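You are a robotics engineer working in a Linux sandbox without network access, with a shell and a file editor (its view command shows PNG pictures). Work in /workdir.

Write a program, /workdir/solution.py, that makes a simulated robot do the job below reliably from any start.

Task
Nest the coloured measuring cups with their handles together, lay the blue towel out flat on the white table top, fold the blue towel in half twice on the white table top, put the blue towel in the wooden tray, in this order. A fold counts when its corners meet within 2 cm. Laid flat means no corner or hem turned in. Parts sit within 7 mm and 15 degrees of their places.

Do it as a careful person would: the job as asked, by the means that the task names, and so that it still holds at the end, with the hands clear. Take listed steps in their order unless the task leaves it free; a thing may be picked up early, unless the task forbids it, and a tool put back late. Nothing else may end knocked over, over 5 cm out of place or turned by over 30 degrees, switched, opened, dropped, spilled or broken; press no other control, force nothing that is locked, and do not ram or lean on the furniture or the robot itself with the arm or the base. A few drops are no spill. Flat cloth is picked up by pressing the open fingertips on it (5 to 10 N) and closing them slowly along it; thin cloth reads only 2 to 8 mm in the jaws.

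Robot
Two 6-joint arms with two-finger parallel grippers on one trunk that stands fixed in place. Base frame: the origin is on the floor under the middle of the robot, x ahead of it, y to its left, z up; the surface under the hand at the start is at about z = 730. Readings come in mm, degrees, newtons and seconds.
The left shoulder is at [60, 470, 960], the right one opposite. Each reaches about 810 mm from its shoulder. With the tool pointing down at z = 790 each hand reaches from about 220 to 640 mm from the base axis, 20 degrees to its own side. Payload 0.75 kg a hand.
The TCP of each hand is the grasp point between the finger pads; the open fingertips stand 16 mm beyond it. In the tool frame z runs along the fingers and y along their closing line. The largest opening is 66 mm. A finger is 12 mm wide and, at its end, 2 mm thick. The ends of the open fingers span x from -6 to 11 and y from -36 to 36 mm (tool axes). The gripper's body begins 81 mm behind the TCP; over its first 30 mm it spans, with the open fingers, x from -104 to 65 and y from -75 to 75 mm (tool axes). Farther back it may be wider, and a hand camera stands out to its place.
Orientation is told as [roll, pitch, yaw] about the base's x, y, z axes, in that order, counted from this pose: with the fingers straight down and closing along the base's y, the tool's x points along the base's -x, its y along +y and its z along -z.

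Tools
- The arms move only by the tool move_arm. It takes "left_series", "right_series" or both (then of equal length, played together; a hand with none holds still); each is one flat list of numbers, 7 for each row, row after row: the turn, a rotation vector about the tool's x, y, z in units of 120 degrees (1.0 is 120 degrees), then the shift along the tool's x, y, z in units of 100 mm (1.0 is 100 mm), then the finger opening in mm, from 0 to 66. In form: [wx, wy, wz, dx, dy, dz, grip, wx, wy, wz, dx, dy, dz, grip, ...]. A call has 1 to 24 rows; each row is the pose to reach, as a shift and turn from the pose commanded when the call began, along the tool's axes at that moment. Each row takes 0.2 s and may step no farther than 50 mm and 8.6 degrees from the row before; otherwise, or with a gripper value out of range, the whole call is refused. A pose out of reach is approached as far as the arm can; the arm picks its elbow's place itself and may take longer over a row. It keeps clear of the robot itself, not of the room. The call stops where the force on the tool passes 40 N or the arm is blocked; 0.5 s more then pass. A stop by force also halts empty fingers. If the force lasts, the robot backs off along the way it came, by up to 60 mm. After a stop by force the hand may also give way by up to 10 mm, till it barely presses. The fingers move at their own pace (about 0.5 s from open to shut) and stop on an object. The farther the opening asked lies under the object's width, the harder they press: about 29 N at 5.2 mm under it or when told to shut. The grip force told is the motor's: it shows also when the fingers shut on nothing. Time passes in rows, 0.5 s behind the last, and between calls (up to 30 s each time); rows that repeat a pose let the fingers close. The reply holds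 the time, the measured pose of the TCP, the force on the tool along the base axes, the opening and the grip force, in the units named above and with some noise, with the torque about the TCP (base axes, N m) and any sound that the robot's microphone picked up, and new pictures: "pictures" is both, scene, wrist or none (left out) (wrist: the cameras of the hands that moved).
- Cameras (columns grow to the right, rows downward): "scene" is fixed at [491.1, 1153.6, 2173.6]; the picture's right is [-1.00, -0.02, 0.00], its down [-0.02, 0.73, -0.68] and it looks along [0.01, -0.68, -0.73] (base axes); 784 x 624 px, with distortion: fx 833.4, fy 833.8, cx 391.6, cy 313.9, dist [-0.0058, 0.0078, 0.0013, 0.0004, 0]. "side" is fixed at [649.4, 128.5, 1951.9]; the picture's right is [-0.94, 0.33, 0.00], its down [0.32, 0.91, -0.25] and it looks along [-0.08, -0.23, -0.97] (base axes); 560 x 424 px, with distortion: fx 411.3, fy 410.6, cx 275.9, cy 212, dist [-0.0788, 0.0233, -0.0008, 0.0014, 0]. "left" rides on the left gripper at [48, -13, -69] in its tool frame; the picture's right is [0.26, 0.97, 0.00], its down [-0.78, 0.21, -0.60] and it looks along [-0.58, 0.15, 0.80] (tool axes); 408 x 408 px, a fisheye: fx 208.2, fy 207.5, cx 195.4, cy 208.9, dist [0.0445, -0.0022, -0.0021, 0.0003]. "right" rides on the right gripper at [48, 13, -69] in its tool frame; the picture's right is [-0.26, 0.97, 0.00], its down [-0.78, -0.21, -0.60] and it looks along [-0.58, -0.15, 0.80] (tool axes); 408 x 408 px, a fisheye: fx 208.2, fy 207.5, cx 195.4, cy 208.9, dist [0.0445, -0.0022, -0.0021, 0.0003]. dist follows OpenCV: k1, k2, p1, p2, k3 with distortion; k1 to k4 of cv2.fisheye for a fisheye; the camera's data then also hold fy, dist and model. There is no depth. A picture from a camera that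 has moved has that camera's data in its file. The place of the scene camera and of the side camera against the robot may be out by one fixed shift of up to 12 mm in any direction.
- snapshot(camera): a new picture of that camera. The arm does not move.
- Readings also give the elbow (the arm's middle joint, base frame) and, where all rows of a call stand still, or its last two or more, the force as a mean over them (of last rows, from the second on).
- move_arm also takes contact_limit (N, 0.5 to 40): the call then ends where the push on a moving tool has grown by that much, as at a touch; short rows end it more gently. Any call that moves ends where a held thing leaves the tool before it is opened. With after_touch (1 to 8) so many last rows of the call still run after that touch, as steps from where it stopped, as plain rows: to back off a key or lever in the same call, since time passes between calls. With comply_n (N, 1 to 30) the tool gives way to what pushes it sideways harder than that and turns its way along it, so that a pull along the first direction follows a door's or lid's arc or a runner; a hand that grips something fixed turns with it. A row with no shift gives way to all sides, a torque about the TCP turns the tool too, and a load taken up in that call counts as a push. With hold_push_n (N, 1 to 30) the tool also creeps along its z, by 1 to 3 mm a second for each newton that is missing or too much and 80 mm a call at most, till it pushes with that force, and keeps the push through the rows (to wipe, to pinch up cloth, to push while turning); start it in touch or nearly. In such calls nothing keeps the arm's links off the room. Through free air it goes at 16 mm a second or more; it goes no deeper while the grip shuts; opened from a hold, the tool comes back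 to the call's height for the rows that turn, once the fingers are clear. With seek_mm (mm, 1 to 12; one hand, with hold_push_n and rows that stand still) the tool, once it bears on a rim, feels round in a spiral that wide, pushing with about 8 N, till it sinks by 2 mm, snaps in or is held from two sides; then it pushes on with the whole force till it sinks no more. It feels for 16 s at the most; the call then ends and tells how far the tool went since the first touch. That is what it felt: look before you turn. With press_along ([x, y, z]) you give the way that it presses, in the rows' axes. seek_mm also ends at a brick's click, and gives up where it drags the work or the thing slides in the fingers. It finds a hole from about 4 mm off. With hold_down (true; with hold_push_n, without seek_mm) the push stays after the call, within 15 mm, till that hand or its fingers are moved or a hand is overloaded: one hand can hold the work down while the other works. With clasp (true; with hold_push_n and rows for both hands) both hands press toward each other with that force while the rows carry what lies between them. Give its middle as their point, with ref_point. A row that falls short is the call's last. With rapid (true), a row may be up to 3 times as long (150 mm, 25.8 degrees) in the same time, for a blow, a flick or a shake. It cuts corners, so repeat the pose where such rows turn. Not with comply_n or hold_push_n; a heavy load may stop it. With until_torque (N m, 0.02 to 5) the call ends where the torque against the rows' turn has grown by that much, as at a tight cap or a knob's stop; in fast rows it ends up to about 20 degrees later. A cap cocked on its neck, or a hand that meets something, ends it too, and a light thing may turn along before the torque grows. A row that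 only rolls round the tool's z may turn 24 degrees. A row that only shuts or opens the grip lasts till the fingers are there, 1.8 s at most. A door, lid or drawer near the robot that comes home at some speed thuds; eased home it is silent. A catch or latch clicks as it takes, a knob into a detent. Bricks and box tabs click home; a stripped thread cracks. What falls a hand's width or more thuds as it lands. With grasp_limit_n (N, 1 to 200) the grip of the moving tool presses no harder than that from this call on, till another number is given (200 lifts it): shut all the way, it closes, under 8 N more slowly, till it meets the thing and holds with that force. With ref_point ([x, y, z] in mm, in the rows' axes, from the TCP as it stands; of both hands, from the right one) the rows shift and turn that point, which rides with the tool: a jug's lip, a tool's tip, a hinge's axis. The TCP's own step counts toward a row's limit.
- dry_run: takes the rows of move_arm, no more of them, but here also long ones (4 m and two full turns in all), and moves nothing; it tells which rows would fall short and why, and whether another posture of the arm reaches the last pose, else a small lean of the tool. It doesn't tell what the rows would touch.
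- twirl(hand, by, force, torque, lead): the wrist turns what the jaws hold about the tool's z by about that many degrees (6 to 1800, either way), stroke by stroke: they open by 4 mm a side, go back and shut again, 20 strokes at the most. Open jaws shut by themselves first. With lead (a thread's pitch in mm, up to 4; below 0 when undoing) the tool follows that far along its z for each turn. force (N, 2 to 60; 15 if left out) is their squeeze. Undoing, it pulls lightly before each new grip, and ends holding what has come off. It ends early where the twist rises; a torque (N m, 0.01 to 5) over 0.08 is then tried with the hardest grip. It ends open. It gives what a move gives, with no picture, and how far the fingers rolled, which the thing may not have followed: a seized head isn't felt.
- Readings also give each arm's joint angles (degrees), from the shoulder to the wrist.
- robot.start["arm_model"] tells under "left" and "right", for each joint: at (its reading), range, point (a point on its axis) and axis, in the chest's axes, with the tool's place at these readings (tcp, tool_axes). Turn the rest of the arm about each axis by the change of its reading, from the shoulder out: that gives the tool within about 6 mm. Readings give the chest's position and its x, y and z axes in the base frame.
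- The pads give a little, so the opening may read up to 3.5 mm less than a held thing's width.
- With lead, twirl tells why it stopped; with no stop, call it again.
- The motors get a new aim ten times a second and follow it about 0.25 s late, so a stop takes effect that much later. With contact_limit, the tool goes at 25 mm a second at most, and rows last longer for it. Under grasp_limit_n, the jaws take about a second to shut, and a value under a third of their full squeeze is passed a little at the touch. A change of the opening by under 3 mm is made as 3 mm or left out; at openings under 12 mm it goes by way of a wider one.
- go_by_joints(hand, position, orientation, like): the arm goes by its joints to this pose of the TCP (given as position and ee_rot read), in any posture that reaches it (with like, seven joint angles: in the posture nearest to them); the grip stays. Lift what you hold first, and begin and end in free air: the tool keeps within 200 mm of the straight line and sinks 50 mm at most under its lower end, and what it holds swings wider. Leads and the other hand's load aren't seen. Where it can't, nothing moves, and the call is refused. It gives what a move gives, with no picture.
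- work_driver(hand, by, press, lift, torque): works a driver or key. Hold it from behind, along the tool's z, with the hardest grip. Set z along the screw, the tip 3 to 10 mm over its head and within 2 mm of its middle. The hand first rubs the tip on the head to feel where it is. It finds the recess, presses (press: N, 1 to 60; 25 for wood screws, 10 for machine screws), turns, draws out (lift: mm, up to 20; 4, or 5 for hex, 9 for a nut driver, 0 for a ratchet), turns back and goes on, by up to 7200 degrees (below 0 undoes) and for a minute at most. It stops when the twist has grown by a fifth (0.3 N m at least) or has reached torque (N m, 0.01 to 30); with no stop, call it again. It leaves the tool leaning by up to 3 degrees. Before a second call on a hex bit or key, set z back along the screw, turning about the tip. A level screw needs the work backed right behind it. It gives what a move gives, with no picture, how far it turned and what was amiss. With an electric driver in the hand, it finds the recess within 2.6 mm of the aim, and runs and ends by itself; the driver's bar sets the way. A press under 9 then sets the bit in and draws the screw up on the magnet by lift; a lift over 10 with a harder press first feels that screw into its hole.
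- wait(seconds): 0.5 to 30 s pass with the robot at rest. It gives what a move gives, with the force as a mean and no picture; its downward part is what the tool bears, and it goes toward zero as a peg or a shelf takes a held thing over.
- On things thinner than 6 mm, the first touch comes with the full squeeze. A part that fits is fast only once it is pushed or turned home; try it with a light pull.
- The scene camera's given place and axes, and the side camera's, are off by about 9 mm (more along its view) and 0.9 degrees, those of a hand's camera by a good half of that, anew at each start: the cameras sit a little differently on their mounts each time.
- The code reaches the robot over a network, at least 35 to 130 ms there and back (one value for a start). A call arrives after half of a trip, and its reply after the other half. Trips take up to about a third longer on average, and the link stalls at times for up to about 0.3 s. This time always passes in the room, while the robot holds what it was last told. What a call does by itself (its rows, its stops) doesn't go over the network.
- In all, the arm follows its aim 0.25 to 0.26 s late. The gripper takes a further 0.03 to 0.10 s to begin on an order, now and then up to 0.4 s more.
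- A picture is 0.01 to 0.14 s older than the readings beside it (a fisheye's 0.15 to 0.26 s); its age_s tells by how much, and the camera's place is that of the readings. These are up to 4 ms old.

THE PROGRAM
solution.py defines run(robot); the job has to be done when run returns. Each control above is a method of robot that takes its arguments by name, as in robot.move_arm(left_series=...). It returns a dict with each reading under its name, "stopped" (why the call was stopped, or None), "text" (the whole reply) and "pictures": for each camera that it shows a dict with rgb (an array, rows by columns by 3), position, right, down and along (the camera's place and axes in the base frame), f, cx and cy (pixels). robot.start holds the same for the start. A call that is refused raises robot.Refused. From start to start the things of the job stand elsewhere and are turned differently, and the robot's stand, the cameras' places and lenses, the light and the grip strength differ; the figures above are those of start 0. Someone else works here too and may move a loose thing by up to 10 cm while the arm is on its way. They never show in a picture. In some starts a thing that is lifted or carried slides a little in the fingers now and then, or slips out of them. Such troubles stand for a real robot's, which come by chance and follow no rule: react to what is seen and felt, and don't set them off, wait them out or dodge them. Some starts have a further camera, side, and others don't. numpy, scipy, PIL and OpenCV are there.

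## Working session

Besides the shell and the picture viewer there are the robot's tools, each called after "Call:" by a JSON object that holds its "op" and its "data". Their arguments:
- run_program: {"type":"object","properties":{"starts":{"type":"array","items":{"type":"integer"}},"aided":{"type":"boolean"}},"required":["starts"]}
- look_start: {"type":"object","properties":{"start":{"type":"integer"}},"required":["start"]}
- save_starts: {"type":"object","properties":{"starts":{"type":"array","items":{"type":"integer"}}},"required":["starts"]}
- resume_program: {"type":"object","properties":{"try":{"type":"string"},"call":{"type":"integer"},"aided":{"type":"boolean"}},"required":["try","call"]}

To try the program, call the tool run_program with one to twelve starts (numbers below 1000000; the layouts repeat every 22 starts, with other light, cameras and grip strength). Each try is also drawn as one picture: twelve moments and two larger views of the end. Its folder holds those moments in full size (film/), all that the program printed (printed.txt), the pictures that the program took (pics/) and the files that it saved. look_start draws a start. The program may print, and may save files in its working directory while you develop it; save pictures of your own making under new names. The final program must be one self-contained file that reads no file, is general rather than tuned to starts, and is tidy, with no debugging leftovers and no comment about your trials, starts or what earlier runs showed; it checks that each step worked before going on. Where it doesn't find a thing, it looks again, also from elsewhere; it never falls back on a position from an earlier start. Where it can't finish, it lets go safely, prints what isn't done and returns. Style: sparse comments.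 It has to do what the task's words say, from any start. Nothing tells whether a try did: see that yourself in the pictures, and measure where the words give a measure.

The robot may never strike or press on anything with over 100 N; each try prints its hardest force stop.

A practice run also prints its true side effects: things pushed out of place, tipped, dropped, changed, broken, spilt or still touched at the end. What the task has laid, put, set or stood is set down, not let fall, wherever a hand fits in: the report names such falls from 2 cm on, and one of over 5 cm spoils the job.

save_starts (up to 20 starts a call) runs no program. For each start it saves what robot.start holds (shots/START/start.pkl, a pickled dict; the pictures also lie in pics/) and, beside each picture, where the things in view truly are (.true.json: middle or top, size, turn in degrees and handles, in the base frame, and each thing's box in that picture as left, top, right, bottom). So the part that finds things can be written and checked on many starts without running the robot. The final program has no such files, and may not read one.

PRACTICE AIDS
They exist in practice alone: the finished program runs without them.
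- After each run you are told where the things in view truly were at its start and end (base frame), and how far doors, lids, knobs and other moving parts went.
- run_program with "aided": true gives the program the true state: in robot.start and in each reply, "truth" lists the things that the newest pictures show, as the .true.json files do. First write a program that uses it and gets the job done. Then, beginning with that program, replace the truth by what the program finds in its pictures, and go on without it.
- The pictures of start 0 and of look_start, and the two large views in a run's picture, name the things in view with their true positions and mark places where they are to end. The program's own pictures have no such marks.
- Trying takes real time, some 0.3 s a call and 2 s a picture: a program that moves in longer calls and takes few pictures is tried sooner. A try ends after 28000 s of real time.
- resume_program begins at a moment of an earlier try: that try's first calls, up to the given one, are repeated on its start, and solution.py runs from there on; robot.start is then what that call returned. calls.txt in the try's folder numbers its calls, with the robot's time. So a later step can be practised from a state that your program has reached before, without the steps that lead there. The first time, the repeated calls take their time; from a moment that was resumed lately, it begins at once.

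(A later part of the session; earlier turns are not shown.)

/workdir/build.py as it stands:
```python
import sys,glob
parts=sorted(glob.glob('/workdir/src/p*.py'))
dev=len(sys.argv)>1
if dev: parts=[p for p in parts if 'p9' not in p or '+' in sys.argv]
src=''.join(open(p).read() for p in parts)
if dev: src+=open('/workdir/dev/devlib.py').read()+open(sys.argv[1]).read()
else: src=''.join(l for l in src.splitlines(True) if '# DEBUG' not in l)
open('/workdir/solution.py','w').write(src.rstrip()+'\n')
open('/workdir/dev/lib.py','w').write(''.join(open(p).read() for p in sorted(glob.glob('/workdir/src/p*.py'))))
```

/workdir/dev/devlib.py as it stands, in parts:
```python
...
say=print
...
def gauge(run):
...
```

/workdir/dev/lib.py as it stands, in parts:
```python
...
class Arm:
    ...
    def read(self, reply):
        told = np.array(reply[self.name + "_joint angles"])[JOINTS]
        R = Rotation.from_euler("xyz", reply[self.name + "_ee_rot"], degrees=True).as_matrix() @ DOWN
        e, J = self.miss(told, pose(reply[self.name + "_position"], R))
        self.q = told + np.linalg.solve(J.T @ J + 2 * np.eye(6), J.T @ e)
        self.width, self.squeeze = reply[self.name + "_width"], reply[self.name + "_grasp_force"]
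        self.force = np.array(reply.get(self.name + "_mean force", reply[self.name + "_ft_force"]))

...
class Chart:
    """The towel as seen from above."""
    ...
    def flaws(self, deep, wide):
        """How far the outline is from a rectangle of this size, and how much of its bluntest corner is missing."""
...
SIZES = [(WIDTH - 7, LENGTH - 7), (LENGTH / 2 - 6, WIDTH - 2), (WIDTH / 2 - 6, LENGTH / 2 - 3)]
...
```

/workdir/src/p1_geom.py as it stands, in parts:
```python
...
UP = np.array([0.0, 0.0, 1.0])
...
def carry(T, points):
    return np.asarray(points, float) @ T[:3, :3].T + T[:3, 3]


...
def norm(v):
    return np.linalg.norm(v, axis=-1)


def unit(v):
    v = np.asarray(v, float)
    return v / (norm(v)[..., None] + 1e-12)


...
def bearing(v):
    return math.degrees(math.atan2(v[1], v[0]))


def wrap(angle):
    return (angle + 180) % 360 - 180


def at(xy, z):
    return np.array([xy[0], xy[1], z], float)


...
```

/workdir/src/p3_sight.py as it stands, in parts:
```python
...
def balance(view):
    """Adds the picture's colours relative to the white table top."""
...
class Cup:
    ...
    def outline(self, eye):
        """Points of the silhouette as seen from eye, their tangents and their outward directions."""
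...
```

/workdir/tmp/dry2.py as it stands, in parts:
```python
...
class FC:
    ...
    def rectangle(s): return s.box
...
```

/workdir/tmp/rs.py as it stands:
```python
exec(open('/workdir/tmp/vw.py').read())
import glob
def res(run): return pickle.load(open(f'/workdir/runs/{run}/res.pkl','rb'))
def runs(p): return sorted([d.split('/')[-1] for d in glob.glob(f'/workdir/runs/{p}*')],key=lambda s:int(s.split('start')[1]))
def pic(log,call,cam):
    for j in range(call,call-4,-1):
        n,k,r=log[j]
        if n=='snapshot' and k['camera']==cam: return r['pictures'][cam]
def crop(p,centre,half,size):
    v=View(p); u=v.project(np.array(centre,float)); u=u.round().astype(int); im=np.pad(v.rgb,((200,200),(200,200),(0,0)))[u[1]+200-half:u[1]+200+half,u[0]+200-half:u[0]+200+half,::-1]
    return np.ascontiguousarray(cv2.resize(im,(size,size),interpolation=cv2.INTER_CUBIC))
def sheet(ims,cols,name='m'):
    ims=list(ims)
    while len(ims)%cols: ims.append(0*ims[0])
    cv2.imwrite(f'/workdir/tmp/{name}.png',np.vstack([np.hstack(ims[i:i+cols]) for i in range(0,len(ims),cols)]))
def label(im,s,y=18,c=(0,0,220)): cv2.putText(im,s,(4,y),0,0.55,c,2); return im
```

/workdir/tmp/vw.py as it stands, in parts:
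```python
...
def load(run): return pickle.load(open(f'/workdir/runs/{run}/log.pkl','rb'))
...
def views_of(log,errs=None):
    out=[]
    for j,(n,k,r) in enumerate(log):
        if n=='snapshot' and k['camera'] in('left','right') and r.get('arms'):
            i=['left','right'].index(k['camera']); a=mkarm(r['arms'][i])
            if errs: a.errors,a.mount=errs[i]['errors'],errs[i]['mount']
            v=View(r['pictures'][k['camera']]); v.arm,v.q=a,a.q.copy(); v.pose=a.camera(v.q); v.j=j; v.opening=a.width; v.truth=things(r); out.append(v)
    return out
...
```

View /workdir/tmp/m.png

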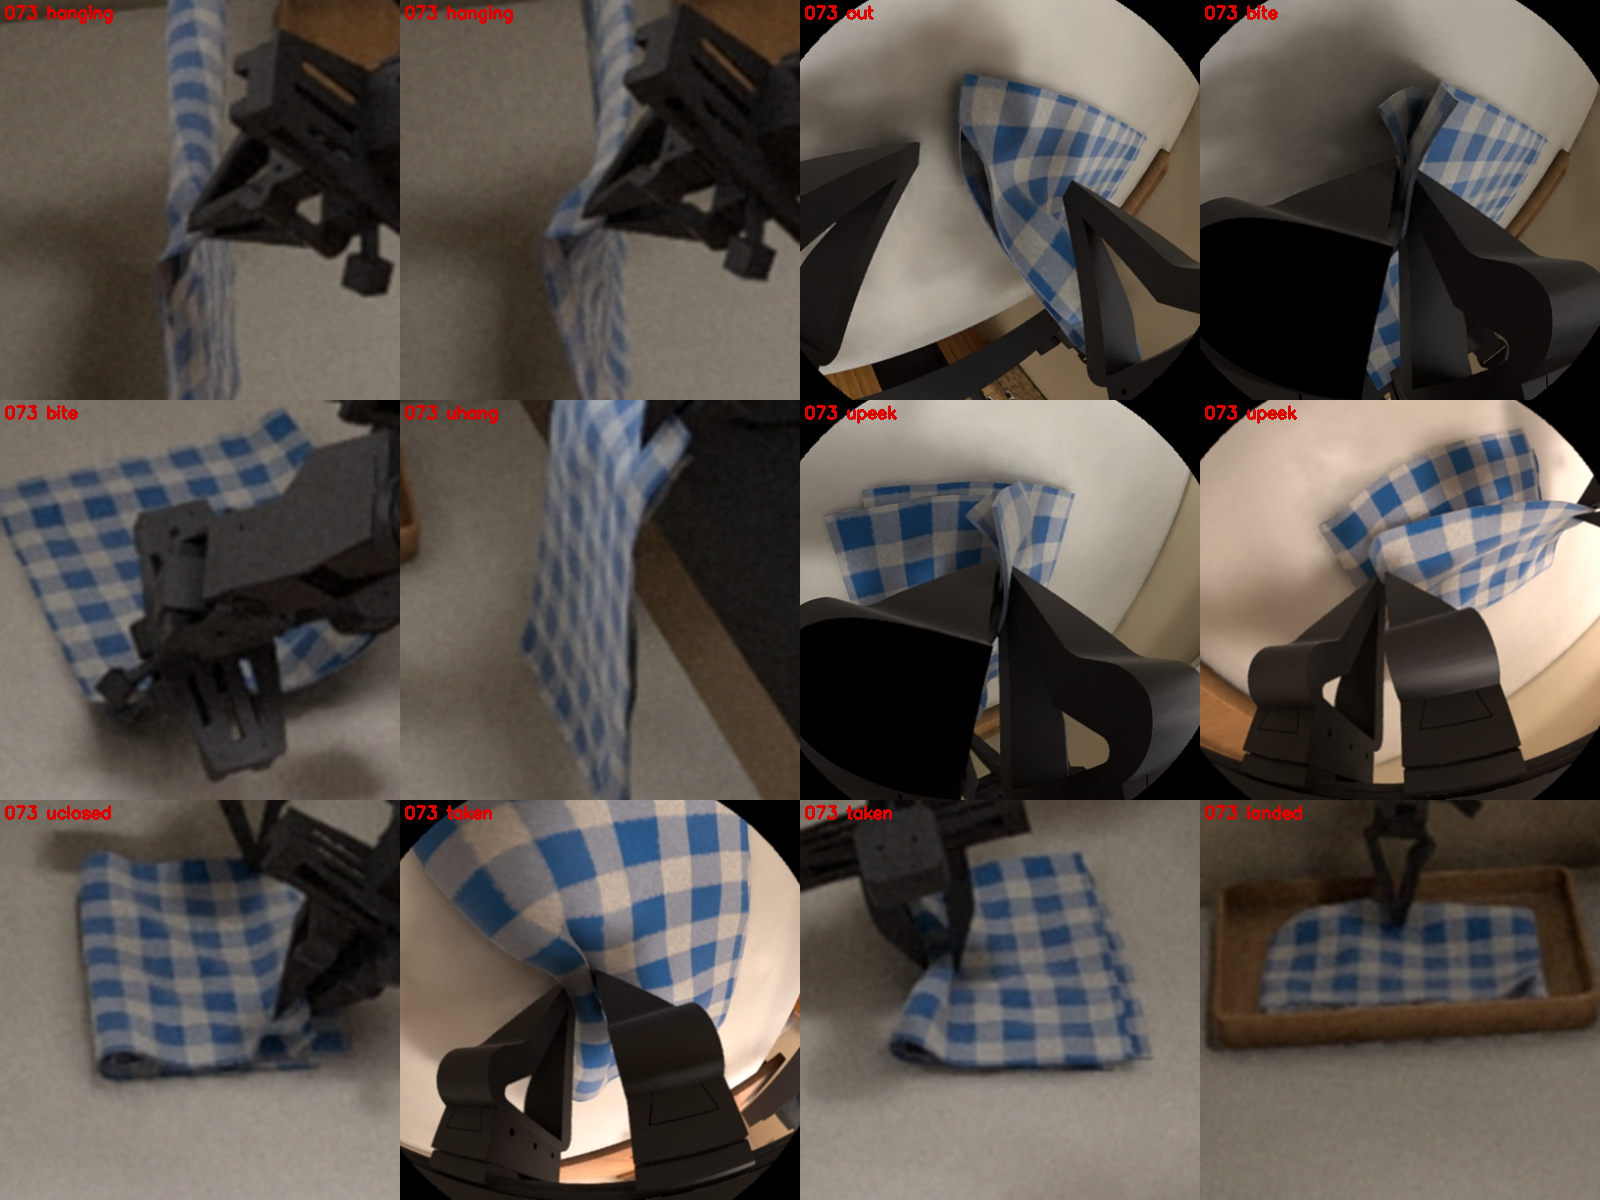

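```bash
cd /workdir; ls runs | tail -40 | tr '\n' ' '; echo; for d in runs/06[2-9]_* runs/07[0-2]_*; do echo "== $d"; cat $d/printed.txt | cut -c1-230 | head -14; done 2>/dev/null | tail -150
```

```text
054_start47 054_start53 054_start54 054_start57 054_start58 054_start60 054_start61 054_start62 054_start63 055_start64 055_start65 055_start66 055_start67 055_start68 055_start69 055_start70 055_start71 055_start72 055_start73 055_start74 055_start75 056_start72 057_start72 058_start72 059_start72 060_start72 061_start72 062_start72 063_start72 064_start72 065_start72 066_start72 067_start72 068_start72 069_start72 070_start72 071_start72 072_start72 073_start69 073_start76 
== runs/062_start72
half 622 q 302 q3 302 [[103, 2, 1], [97, 0, 2], [-200, -3, 1], [-175, 19, 1]] top 739.0 [65.7, 65.5]
lean 30 [24 20]
pinched 655 q 291 q3 291 [[99, 1, 1], [92, 0, 3], [-191, -1, 1], [-165, 18, 1]] top 760.0 [4.6, 6.7]
hang 661 q 39 q3 39 [[0, 0, 13], [18, -3, 34], [-18, 3, 21], [3, 23, 29]] top 893.0 [4.3, 2.4]
landed 666 q 51 q3 49 [[7, 2, 1], [19, 4, 17], [-26, -6, 1], [-31, 13, 13]] top 763.0 [4.4, 2.4]
quarter 670 q 49 q3 49 [[3, 2, 1], [22, 5, 9], [-25, -7, 1], [-27, 13, 12]] top 761.0 [24.4, 24.4]
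clock 7311 7492
== runs/063_start72
half 623 q 304 q3 304 [[104, 3, 1], [97, -1, 2], [-200, -2, 1], [-172, 16, 1]] top 742.0 [65.8, 66.0]
pins [468.2  95.9 730. ] [352.8   6.4 730. ] strain [500, 523]
scooped 640 q 265 q3 265 [[84, 6, 1], [90, 8, 18], [-174, -14, 1], [-151, 8, 1]] top 762.0 [3.5, 2.9]
uhang 649 q 265 q3 260 [[0, -21, 294], [-2, -17, 311], [1, 38, 57], [-16, 13, 48]] top 1051.0 [3.4, 2.0]
ulaid 655 q 212 q3 212 [[53, -18, 128], [47, -17, 145], [-99, 35, 1], [-116, 7, 14]] top 882.0 [3.4, 2.0]
low [[361.  86. 731.]
 [344.  58. 744.]] hands [array([512.,  15., 863.]), array([ 508., -134.,  862.])]
closed 663 q 67 q3 59 [[17, -5, 7], [17, -4, 25], [-35, 9, 1], [-46, -23, 14]] top 762.0 [3.4, 2.0]
opened 667 q 54 q3 46 [[12, 0, 3], [12, -8, 24], [-24, 9, 1], [-36, -22, 14]] top 758.0 [29.9, 30.2]
free 669 q 54 q3 44 [[13, 0, 3], [10, -8, 26], [-23, 8, 1], [-35, -23, 14]] top 759.0 [30.0, 30.4]
patted 683 q 43 q3 29 [[6, 1, 3], [9, -8, 3], [-15, 8, 1], [-27, -24, 14]] top 752.0 [19.1, 30.4]
after 685 q 41 q3 23 [[7, -1, 3], [6, -6, 4], [-13, 7, 1], [-25, -25, 14]] top 752.0 [19.0, 30.4]
clock 7542 7742
== runs/064_start72
half 622 q 303 q3 303 [[-8, 103, 1], [-6, 97, 2], [15, -199, 1], [-7, -174, 1]] top 739.0 [65.7, 65.5]
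box [[349.0, 20.0], [367.0, -270.0], [582.0, -255.0], [562.0, 42.0]]
spine jaw 2.5 7.2
lifted 639 [[196, -10, 3], [193, -16, 1], [167, 260, 1], [186, 288, 1]] [65.7, 2.5]
traced 654 [[175, -3, 3], [173, -14, 1], [163, 256, 1], [180, 285, 1]] [29.7, 2.5]
traced 657 [[197, -5, 1], [191, 6, 3], [162, 256, 1], [179, 285, 1]] [29.8, 2.5]
bitten 663 [[196, 2, 3], [190, 15, 14], [162, 256, 1], [179, 285, 1]] [3.3, 2.5]
uhang 673 q 317 q3 317 [[-17, 19, 331], [-4, 22, 313], [20, -41, 22], [-16, -17, 58]] top 1069.0 [2.8, 2.5]
span 167.12015363390907 [array([-0.3,  0.3, -4.3]), array([-3.4, -3.2, -2.7])]
ulaid 680 q 242 q3 242 [[48, 21, 146], [70, 23, 137], [-118, -44, 1], [-100, -29, 14]] top 882.0 [2.8, 2.4]
low [[353.0, -10.0, 731.0], [374.0, 0.0, 744.0]] hands [array([544., -29., 866.]), array([ 506., -189.,  868.])]
^^^^^^^^^^^^^^^^^^^^^^^^^^^^^^^^^^^^^^^^^^^^^^^^^^^^^^^^^^^^^^^^^^^^^^^^^^^^^^^^^^^^^
  File "solution.py", line 1508, in sweep
    rig.follow({arm: [station[arm] for station in stations] for arm in stations[0]}, step=step)
== runs/065_start72
half 622 q 303 q3 303 [[-17, 102, 1], [-14, 96, 2], [31, -197, 1], [7, -174, 1]] top 743.0 [65.7, 65.5]
box [[338.0, 10.0], [380.0, -279.0], [593.0, -247.0], [548.0, 48.0]]
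spine jaw 2.9 7.9
page 641 [[206, 2, 4], [205, -5, 3], [182, 272, 1], [201, 300, 1]] [65.7, 2.8]
in 656 [[211, 7, 14], [209, 3, 16], [182, 272, 1], [201, 300, 1]] [65.7, 2.8]
back 659 [[208, 5, 25], [210, 8, 25], [181, 272, 1], [200, 300, 1]] [65.7, 2.8]
bitten 665 [[209, 6, 33], [210, 12, 37], [182, 269, 1], [201, 295, 1]] [3.3, 2.8]
uhang 674 q 295 q3 295 [[-10, 11, 332], [-2, 13, 333], [11, -24, 41], [-16, -34, 55]] top 1067.0 [2.6, 2.8]
span 166.36795913739996 [array([ 4. , -7.8,  0.8]), array([-3.4, -2.4, -2.8])]
ulaid 680 q 214 q3 214 [[46, 11, 158], [47, 11, 159], [-94, -22, 1], [-99, -39, 15]] top 890.0 [2.6, 2.8]
low [[372.0, 14.0, 731.0], [367.0, -3.0, 745.0]] hands [array([529.,  18., 865.]), array([ 529., -149.,  867.])]
closed 688 q 39 q3 39 [[-7, -3, 33], [-4, -2, 36], [11, 5, 1], [-4, -2, 6]] top 766.0 [3.1, 2.8]
quarter 693 q 37 q3 37 [[-13, -5, 1], [-9, -3, 6], [21, 9, 1], [5, 1, 4]] top 751.0 [13.9, 13.8]
clock 9224 9423
== runs/066_start72
half 622 q 303 q3 303 [[-18, 102, 1], [-14, 96, 2], [31, -197, 1], [6, -175, 1]] top 744.0 [65.7, 65.5]
box [[339.0, 9.0], [380.0, -279.0], [593.0, -246.0], [548.0, 48.0]]
spine jaw 2.6 14.0
page 641 [[210, 2, 3], [210, -4, 2], [179, 272, 1], [199, 299, 1]] [65.7, 2.6]
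in 656 [[215, 2, 11], [216, 7, 12], [179, 272, 1], [198, 299, 1]] [65.7, 2.6]
back 660 [[214, 5, 21], [214, 8, 22], [178, 272, 1], [197, 299, 1]] [65.7, 2.6]
bitten 666 [[212, 4, 29], [212, 13, 36], [179, 268, 1], [199, 294, 1]] [3.2, 2.6]
uhang 674 q 293 q3 293 [[-11, 6, 330], [-3, 9, 330], [14, -16, 39], [-21, -31, 53]] top 1064.0 [2.6, 2.6]
span 165.50310700257995 [array([  4.1, -10.5,   1.1]), array([-4. , -0.2, -2.3])]
ulaid 680 q 224 q3 224 [[50, 5, 158], [53, 6, 161], [-103, -12, 1], [-99, -27, 16]] top 891.0 [2.6, 2.5]
low [[359.0, 31.0, 731.0], [363.0, 16.0, 746.0]] hands [array([529.,  17., 867.]), array([ 528., -148.,  867.])]
peek 685 q 87 [[412, 28, 74], [413, 28, 75], [367, 33, 1], [369, 17, 16]] tips [[432, -4, 55], [433, -169, 56]] [2.6, 2.5] top 806.0
closed 690 q 40 [[383, 29, 32], [386, 29, 36], [367, 31, 1], [369, 15, 16]] tips [[402, -4, 13], [403, -168, 10]] [2.9, 2.6] top 768.0
quarter 696 q 16 q3 15 [[0, -2, 11], [-1, -4, 12], [0, 6, 1], [-5, -5, 12]] top 771.0 [13.8, 13.6]
== runs/067_start72
before 705 q 16 [[362, 21, 11], [361, 19, 12], [362, 29, 1], [357, 18, 12]] tips [[298, 326, 254], [490, -247, 234]] [65.8, 65.5] top 771.0
box [[356.0, 27.0], [376.0, -183.0], [508.0, -172.0], [499.0, 38.0]]
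lean 36
taken 720 q 16 [[363, 22, 10], [364, 18, 11], [362, 29, 1], [357, 19, 12]] tips [[296, 329, 253], [483, -72, 6]] [65.8, 2.9] top 778.0
drag0 726 q 15 [[413, -6, 9], [412, -9, 11], [418, -1, 1], [407, -5, 11]] tips [[295, 329, 254], [449, -140, 63]] [65.8, 2.4] top 811.0
drag1 730 q 14 [[466, -72, 9], [463, -74, 10], [473, -71, 1], [462, -69, 10]] tips [[295, 329, 254], [438, -214, 63]] [65.8, 2.4] top 809.0
drag2 733 q 15 [[476, -179, 9], [473, -181, 10], [483, -179, 1], [472, -175, 11]] tips [[295, 329, 254], [426, -314, 64]] [65.8, 2.4] top 810.0
drag3 737 q 14 [[484, -294, 7], [479, -301, 8], [490, -295, 1], [481, -288, 7]] tips [[295, 329, 254], [415, -430, 65]] [65.8, 2.4] top 811.0
drag4 740 q 25 [[487, -384, 16], [484, -398, 15], [486, -376, 12], [476, -375, 22]] tips [[295, 329, 254], [412, -530, 17]] [65.8, 2.6] top 770.0
free 746 q 24 [[487, -383, 16], [484, -397, 15], [486, -376, 11], [476, -375, 22]] tips [[295, 329, 254], [408, -551, 103]] [65.8, 19.6] top 770.0
clock 360 468
== runs/068_start72
flat 611 q 504 [[244, -260, 1], [277, 132, 1], [571, 122, 1], [535, -272, 13]] tips [[490, 92, 235], [489, -243, 231]] [66.0, 65.6] top 749.0
[ 538.3 -275.4  730. ] 130.83472655158658
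ironed 626 q 523 [[276, -307, 1], [279, 123, 1], [575, 122, 1], [568, -310, 12]] tips [[492, 92, 234], [525, -260, 3]] [66.0, 65.8] top 742.0
after 628 q 523 [[276, -307, 1], [280, 122, 1], [576, 121, 1], [567, -309, 13]] tips [[492, 92, 234], [528, -262, 49]] [66.0, 66.0] top 743.0
c 629 q 523 [[276, -307, 1], [280, 122, 1], [576, 121, 1], [567, -309, 13]] tips [[492, 92, 234], [527, -264, 88]] [66.0, 66.0] top 743.0
held 651 q 510 [[330, -340, 1], [285, 93, 1], [583, 102, 1], [536, -290, 33]] tips [[492, 91, 234], [510, -260, 74]] [66.0, 2.4] top 816.0
released 11 664 q 511 [[329, -340, 1], [285, 92, 1], [582, 103, 1], [548, -295, 1]] tips [[492, 91, 234], [511, -261, 105]] [66.0, 50.4] top 753.0
ironed 682 q 513 [[326, -356, 1], [303, 65, 1], [595, 80, 1], [600, -336, 1]] tips [[492, 91, 234], [521, -255, 3]] [66.0, 65.5] top 742.0
after 684 q 513 [[326, -356, 1], [303, 64, 1], [595, 80, 1], [600, -336, 1]] tips [[492, 92, 234], [523, -258, 49]] [66.0, 65.8] top 742.0
c 685 q 513 [[326, -356, 1], [303, 64, 1], [595, 80, 1], [600, -336, 1]] tips [[492, 92, 234], [523, -258, 87]] [66.0, 65.8] top 742.0
held 705 q 482 [[364, -359, 1], [321, 39, 1], [619, 50, 1], [587, -322, 102]] tips [[493, 92, 233], [573, -303, 77]] [66.0, 2.5] top 835.0
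released 30 714 q 484 [[365, -359, 3], [321, 39, 1], [618, 53, 1], [602, -343, 10]] tips [[492, 92, 233], [571, -302, 105]] [66.0, 49.7] top 757.0
ironed 732 q 479 [[382, -360, 16], [338, -1, 1], [632, 29, 1], [631, -379, 12]] tips [[492, 92, 233], [582, -314, 4]] [66.0, 65.7] top 759.0
after 734 q 480 [[382, -360, 16], [339, -2, 1], [633, 28, 1], [629, -384, 10]] tips [[492, 92, 233], [582, -318, 49]] [66.0, 66.0] top 755.0
== runs/069_start72
flat 611 q 504 [[244, -260, 1], [277, 132, 1], [571, 122, 1], [535, -273, 13]] tips [[490, 92, 235], [490, -243, 232]] [66.0, 66.0] top 749.0
pressed 626 q 505 [[246, -264, 1], [277, 132, 1], [571, 122, 1], [544, -281, 1]] tips [[491, 91, 235], [537, -268, 3]] [66.0, 2.6] top 748.0
patted 629 q 505 [[246, -264, 1], [277, 132, 1], [571, 122, 1], [541, -279, 10]] tips [[492, 91, 235], [534, -270, 43]] [66.0, 2.6] top 748.0
pressed 642 q 506 [[247, -266, 1], [277, 132, 1], [571, 122, 1], [543, -279, 10]] tips [[492, 91, 233], [535, -268, 2]] [66.0, 2.6] top 747.0
patted 644 q 506 [[247, -266, 1], [277, 132, 1], [571, 122, 1], [542, -281, 10]] tips [[492, 91, 233], [534, -270, 42]] [66.0, 2.6] top 747.0
held 662 q 516 [[244, -262, 1], [282, 121, 73], [528, 169, 1], [540, -265, 10]] tips [[303, 104, 77], [532, -269, 167]] [2.9, 2.6] top 828.0
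released 30 674 q 514 [[245, -263, 1], [233, 134, 10], [519, 172, 1], [540, -262, 10]] tips [[277, 102, 47], [532, -269, 167]] [58.1, 2.6] top 744.0
held 690 q 518 [[249, -272, 1], [259, 129, 57], [484, 190, 1], [541, -240, 10]] tips [[265, 118, 77], [532, -269, 167]] [2.8, 2.6] top 817.0

    ~~~~~~~~~~~^^^^^^^^^^^^^^^^^^^^^^^^^^^^^^^^^^^^^^^^^^^^^^^^^^^^^^^^^^^^^^^^^^^^^^^^^^^
  File "solution.py", line 381, in follow
    self.send({arm: arm.aims(qs[1:]) for arm, qs in goals.items()})
    ~~~~~~~~~^^^^^^^^^^^^^^^^^^^^^^^^^^^^^^^^^^^^^^^^^^^^^^^^^^^^^^
  File "solution.py", line 363, in send
== runs/070_start72
half 620 q 304 [[542, 50, 1], [546, 44, 2], [590, -250, 1], [566, -227, 1]] tips [[492, 90, 236], [487, -245, 232]] [65.7, 65.5] top 744.0
(np.float64(11.107535812965118), np.float64(12.067425689198156)) [[339.0, 11.0], [379.0, -279.0], [592.0, -246.0], [548.0, 47.0]]
quarter 695 q 18 [[367, -33, 18], [371, -31, 16], [368, -32, 1], [367, -44, 14]] tips [[491, 92, 234], [488, -249, 233]] [66.0, 65.6] top 755.0
(np.float64(81.02414617662575), np.float64(7.610286737380769)) [[362.0, -29.0], [356.0, -241.0], [498.0, -255.0], [512.0, -41.0]]
False
stowed 741 q 41 [[509, -378, 26], [514, -416, 12], [512, -378, 10], [505, -378, 23]] tips [[297, 329, 253], [503, -479, 275]] [66.0, 65.8] top 767.0
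bite {'w': [3.3, 2.6], 'tips': [array([520.7,  10.2, 741. ]), array([378.4, -14.1, 800.3])]} [[547.0, 41.0, 760.0], [549.0, 32.0, 767.0], [590.0, -246.0, 731.0], [566.0, -223.0, 731.0]]
upeek {'guess': array([385.,  10., 730.]), 'corner': array([385.9, -28.5, 730. ]), 'ahead': np.float64(3.0), 'tips': [array([441.3, -41.5, 789.8]), array([ 392.3, -202.1,  797.8])]} [[427.0, -6.0, 812.0], [439.0, -7.0, 818.0], [37
uclosed {'w': [3.4, 2.6], 'tips': [array([415.4, -72.8, 738.9]), array([ 378.9, -234.9,  739.3])]} [[399.0, -37.0, 760.0], [406.0, -37.0, 764.0], [390.0, -34.0, 731.0], [390.0, -48.0, 745.0]]
taken {'w': [66.0, 2.3], 'tips': [array([296.9, 329.1, 982. ]), array([ 477.4, -149. ,  734.5])]} [[355.0, -29.0, 748.0], [369.0, -35.0, 741.0], [356.0, -28.0, 731.0], [355.0, -40.0, 744.0]]
landed {'w': [66.0, 2.3], 'tips': [array([296.7, 329.2, 982.7]), array([ 412.1, -533. ,  754.8])]} [[509.0, -378.0, 756.0], [513.0, -416.0, 742.0], [512.0, -378.0, 741.0], [505.0, -378.0, 753.0]]
clock 1970 2307
== runs/071_start72
before 704 q 18 [[367, -33, 18], [371, -31, 16], [368, -32, 1], [367, -44, 14]] tips [[298, 329, 254], [491, -248, 233]] [66.0, 65.6] top 755.0
rubbed 718 q 18 [[357, -32, 18], [366, -41, 13], [358, -31, 1], [357, -43, 14]] tips [[295, 330, 254], [478, -149, 2]] [66.0, 14.4] top 764.0
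taken 721 q 19 [[357, -32, 18], [367, -43, 12], [358, -31, 1], [357, -43, 14]] tips [[295, 330, 254], [478, -148, 3]] [66.0, 4.1] top 764.0
dragged 724 q 26 [[417, -34, 17], [438, -47, 8], [419, -33, 1], [415, -43, 14]] tips [[295, 330, 254], [525, -148, 66]] [66.0, 2.3] top 812.0
free 731 q 27 [[415, -33, 17], [437, -46, 8], [417, -33, 1], [415, -43, 14]] tips [[295, 330, 254], [565, -153, 96]] [66.0, 24.3] top 761.0
clock 2714 2785
== runs/072_start72
before 704 q 18 [[367, -33, 18], [371, -31, 16], [368, -32, 1], [367, -44, 14]] tips [[298, 328, 254], [491, -248, 232]] [66.0, 65.6] top 755.0
rubbed 717 q 18 [[376, -33, 18], [383, -32, 16], [376, -32, 1], [374, -44, 14]] tips [[296, 330, 253], [468, -148, 3]] [66.0, 12.7] top 764.0
taken 720 q 18 [[376, -33, 18], [383, -32, 16], [376, -32, 1], [375, -44, 14]] tips [[295, 330, 253], [468, -148, 3]] [66.0, 7.8] top 763.0
dragged 724 q 12 [[442, -34, 8], [450, -36, 9], [446, -35, 1], [439, -39, 7]] tips [[295, 330, 253], [517, -148, 62]] [66.0, 3.4] top 814.0
free 731 q 12 [[439, -33, 9], [448, -37, 9], [442, -34, 1], [436, -39, 8]] tips [[295, 331, 254], [553, -153, 94]] [66.0, 24.4] top 762.0
clock 2858 2944
```

```bash
cd /workdir; cat > tmp/h1.py <<'E'
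exec(open('/workdir/tmp/rs.py').read())
import io,contextlib
for r in runs('055_')+runs('073_'):
    try: R=res(r); G=gauge(r)
    except Exception as e: continue
    log=None
    for s in R:
        if s['label']!='scan': continue
        o=s.get('truth') or s['o']
        if not o or not 0.45<o['lies_open']<0.56: continue
        c=carry(G,o['own_corners'])
        if min(max(norm(c[0]-c[3]),norm(c[1]-c[2])),max(norm(c[0]-c[1]),norm(c[2]-c[3])))>70: continue
        if log is None: log=load(r); VV=views_of(log)
        V=[balance(v) for v in VV if v.j<=s['call']][-4:]; ch=Chart(V); box=ch.rectangle()
        with contextlib.redirect_stdout(io.StringIO()): f=ch.flaws(*SIZES[1])
        sides=np.roll(box,-1,0)-box; dist=np.cross(unit(sides),ch.outline[:,None]-box)[...,2].min(1)
        blunt=norm(ch.outline[:,None]-box).min(0)
        ang=[wrap(bearing(sides[k])-bearing(sides[k-1])-90) for k in range(4)]
        # which is on top: the flat towel's left half
        prev=[x for x in R if x['label']=='scan' and x['call']<s['call']][-1]; p=carry(G,(prev.get('truth') or prev['o'])['own_corners'])
        order=np.argsort(-p[:,1]); top=sorted(order[:2],key=lambda k:p[k,0]); bot=sorted(order[2:],key=lambda k:p[k,0])
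        a=unit(at(c[top[0]]+c[bot[0]]-c[top[1]]-c[bot[1]],0)); n=np.cross(a,UP)
        offs=[((c[t]-c[b])@a,(c[t]-c[b])@n) for t,b in zip(top,bot)]
        say(r[9:],s['call'],'sides',norm(sides).round(),'ang',np.round(ang),'in/out',round(dist.max()),round(dist.min()),'blunt',blunt.round(),'old',np.round(f),'| held',np.round(offs[0]),'trail',np.round(offs[1]),'z',(c[[top[0],bot[0],top[1],bot[1]],2]-730).round())
E
python3 build.py dev/e3.py + && python3 tmp/h1.py
```

```text
64 738 sides [286. 212. 285. 208.] ang [-1.  1. -0.  0.] in/out 4 -3 blunt [6. 3. 3. 1.] old [5. 5.] | held [ 1. -0.] trail [6. 5.] z [3. 1. 1. 1.]
65 554 sides [290. 215. 300. 215.] ang [-3. -0.  0.  3.] in/out 6 -3 blunt [ 6.  1.  3. 10.] old [13. 10.] | held [-8.  5.] trail [-25.  24.] z [2. 1. 1. 1.]
65 627 sides [269. 212. 284. 206.] ang [-8.  4. -2.  6.] in/out 18 -5 blunt [ 1.  7.  8. 20.] old [43.  7.] | held [214. 165.] trail [184. 141.] z [1. 1. 1. 1.]
65 688 sides [276. 210. 302. 206.] ang [-9.  2. -0.  7.] in/out 22 -9 blunt [10.  4.  3. 23.] old [52.  7.] | held [249. 105.] trail [218. 106.] z [1. 1. 1. 1.]
65 756 sides [263. 208. 304. 212.] ang [-10.  -2.   1.  10.] in/out 22 -4 blunt [ 0.  2.  5. 29.] old [35.  3.] | held [235. 144.] trail [225. 143.] z [1. 1. 1. 1.]
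65 822 sides [264. 210. 308. 211.] ang [-9. -3.  3.  9.] in/out 22 -5 blunt [ 1.  2.  6. 29.] old [27.  6.] | held [242. 128.] trail [237. 137.] z [1. 1. 1. 1.]
66 577 sides [285. 199. 291. 210.] ang [-0. -2. -0.  2.] in/out 6 -4 blunt [2. 5. 7. 3.] old [6. 8.] | held [2. 0.] trail [8. 4.] z [2. 1. 3. 1.]
66 1175 sides [286. 205. 292. 211.] ang [-0. -1. -0.  2.] in/out 4 -4 blunt [1. 3. 1. 1.] old [8. 7.] | held [3. 1.] trail [10. -2.] z [ 9.  6. 13.  2.]
66 1237 sides [271. 208. 274. 207.] ang [ 1. -2.  2. -1.] in/out 5 -8 blunt [2. 5. 2. 2.] old [26.  6.] | held [262. -20.] trail [279. -24.] z [ 6. 13.  7.  2.]
67 656 sides [283. 213. 297. 216.] ang [-4.  0. -1.  4.] in/out 6 -5 blunt [0. 2. 4. 9.] old [8. 7.] | held [-10.   4.] trail [-7. -3.] z [2. 2. 6. 1.]
67 725 sides [266. 215. 275. 204.] ang [-1. -2.  4. -1.] in/out 11 -6 blunt [ 6.  3. 13.  2.] old [32. 10.] | held [260. -28.] trail [244. -15.] z [4. 6. 2. 1.]
67 794 sides [280. 213. 287. 202.] ang [-1. -1.  3. -1.] in/out 13 -11 blunt [ 9. 13.  7.  3.] old [21.  4.] | held [-252.   -9.] trail [-253.   13.] z [1. 1. 5. 5.]
67 862 sides [283. 216. 284. 194.] ang [-2.  1.  3. -3.] in/out 12 -12 blunt [ 8. 13. 12.  2.] old [35.  5.] | held [-238.  -24.] trail [-258.   -3.] z [1. 1. 5. 3.]
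67 934 sides [288. 206. 278. 211.] ang [ 3. -1. -0. -2.] in/out 13 -10 blunt [16. 12.  9.  3.] old [36.  2.] | held [-238.    4.] trail [-237.   25.] z [1. 1. 5. 2.]
67 966 sides [299. 203. 276. 211.] ang [ 7. -1. -1. -6.] in/out 14 -22 blunt [22. 10.  5.  1.] old [53. -2.] | held [-237.    9.] trail [-227.   33.] z [1. 1. 5. 2.]
68 561 sides [288. 210. 293. 206.] ang [-2.  1.  0.  1.] in/out 2 -3 blunt [0. 2. 2. 3.] old [5. 3.] | held [-6.  4.] trail [-22.  22.] z [6. 1. 1. 1.]
68 1196 sides [289. 214. 287. 215.] ang [-0.  1. -1.  0.] in/out 3 -3 blunt [1. 3. 4. 3.] old [6. 6.] | held [-2.  2.] trail [7. 4.] z [7. 1. 2. 1.]
68 1235 sides [267. 215. 287. 208.] ang [-8.  2. -1.  6.] in/out 14 -6 blunt [ 3.  3.  5. 17.] old [24. 10.] | held [246. 162.] trail [210. 151.] z [1. 1. 6. 2.]
70 651 sides [284. 216. 300. 214.] ang [-5.  1. -0.  4.] in/out 8 -6 blunt [ 0.  3.  4. 12.] old [8. 8.] | held [-10.   5.] trail [-27.  17.] z [1. 1. 1. 1.]
70 1126 sides [287. 210. 283. 197.] ang [-3.  4. -2.  0.] in/out 9 -6 blunt [ 0. 12.  6.  2.] old [12. 11.] | held [0. 2.] trail [ 8. -2.] z [5. 1. 3. 1.]
71 734 sides [293. 215. 297. 214.] ang [-2.  1. -1.  2.] in/out 6 -3 blunt [3. 3. 4. 9.] old [10.  9.] | held [-5.  4.] trail [-2.  5.] z [1. 1. 2. 1.]
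71 881 sides [249. 211. 277. 211.] ang [-5. -3.  3.  5.] in/out 13 -8 blunt [ 6.  8. 14. 13.] old [40. 10.] | held [-262.   27.] trail [-249.   42.] z [1. 1. 1. 1.]
71 950 sides [249. 215. 287. 213.] ang [-2. -8.  8.  2.] in/out 19 -5 blunt [ 7.  5. 23. 10.] old [44. 10.] | held [-266.   72.] trail [-241.   86.] z [2. 1. 1. 1.]
71 993 sides [257. 214. 291. 206.] ang [-4. -5.  6.  3.] in/out 16 -10 blunt [ 6.  8. 17.  9.] old [61.  8.] | held [-271.   47.] trail [-251.   62.] z [1. 1. 1. 2.]
71 1064 sides [277. 206. 283. 209.] ang [ 1. -3.  2. -0.] in/out 9 -8 blunt [4. 9. 9. 3.] old [31.  8.] | held [-260.   51.] trail [-245.   60.] z [3. 1. 1. 3.]
72 443 sides [290. 215. 300. 215.] ang [-3.  0.  0.  3.] in/out 7 -3 blunt [ 5.  1.  2. 10.] old [13.  7.] | held [-7.  3.] trail [-27.  22.] z [2. 1. 1. 1.]
73 727 sides [287. 209. 293. 206.] ang [-2.  1. -0.  2.] in/out 4 -3 blunt [2. 3. 1. 6.] old [6. 5.] | held [-8.  9.] trail [-6.  3.] z [14.  1.  2.  1.]
73 796 sides [291. 210. 281. 203.] ang [-1.  4. -3.  0.] in/out 6 -10 blunt [7. 8. 1. 4.] old [16. 15.] | held [275.  92.] trail [247.  92.] z [ 1.  1. 14.  3.]
73 868 sides [274. 204. 287. 199.] ang [-2. -2.  3.  1.] in/out 12 -15 blunt [ 5.  7. 11.  6.] old [42.  4.] | held [238. -57.] trail [259. -15.] z [ 1.  1. 17.  5.]
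73 938 sides [290. 203. 281. 211.] ang [ 4. -2.  0. -3.] in/out 14 -13 blunt [15.  7. 10.  2.] old [41.  5.] | held [-158.  243.] trail [-93. 190.] z [ 1.  5. 15.  1.]
73 1004 sides [292. 197. 277. 215.] ang [ 8. -4.  1. -5.] in/out 19 -18 blunt [23.  7.  5.  2.] old [48.  2.] | held [-216.  116.] trail [-197.  115.] z [7. 4. 2. 1.]
73 1027 sides [276. 204. 286. 208.] ang [ 2. -5.  4. -1.] in/out 11 -13 blunt [12.  5. 11.  2.] old [38.  3.] | held [-233.  112.] trail [-208.  114.] z [5. 4. 1. 1.]
74 790 sides [287. 210. 286. 209.] ang [-2.  2. -2.  1.] in/out 3 -3 blunt [0. 2. 2. 2.] old [6. 4.] | held [-1.  2.] trail [ 1. -0.] z [2. 1. 3. 1.]
69 900 sides [284. 200. 293. 210.] ang [ 0. -2.  0.  2.] in/out 6 -7 blunt [2. 5. 4. 2.] old [20.  3.] | held [5. 1.] trail [9. 1.] z [7. 1. 2. 1.]
76 781 sides [286. 214. 284. 213.] ang [-1.  1. -1.  1.] in/out 3 -2 blunt [1. 1. 2. 2.] old [6. 2.] | held [5. 3.] trail [3. 9.] z [3. 1. 7. 2.]
```

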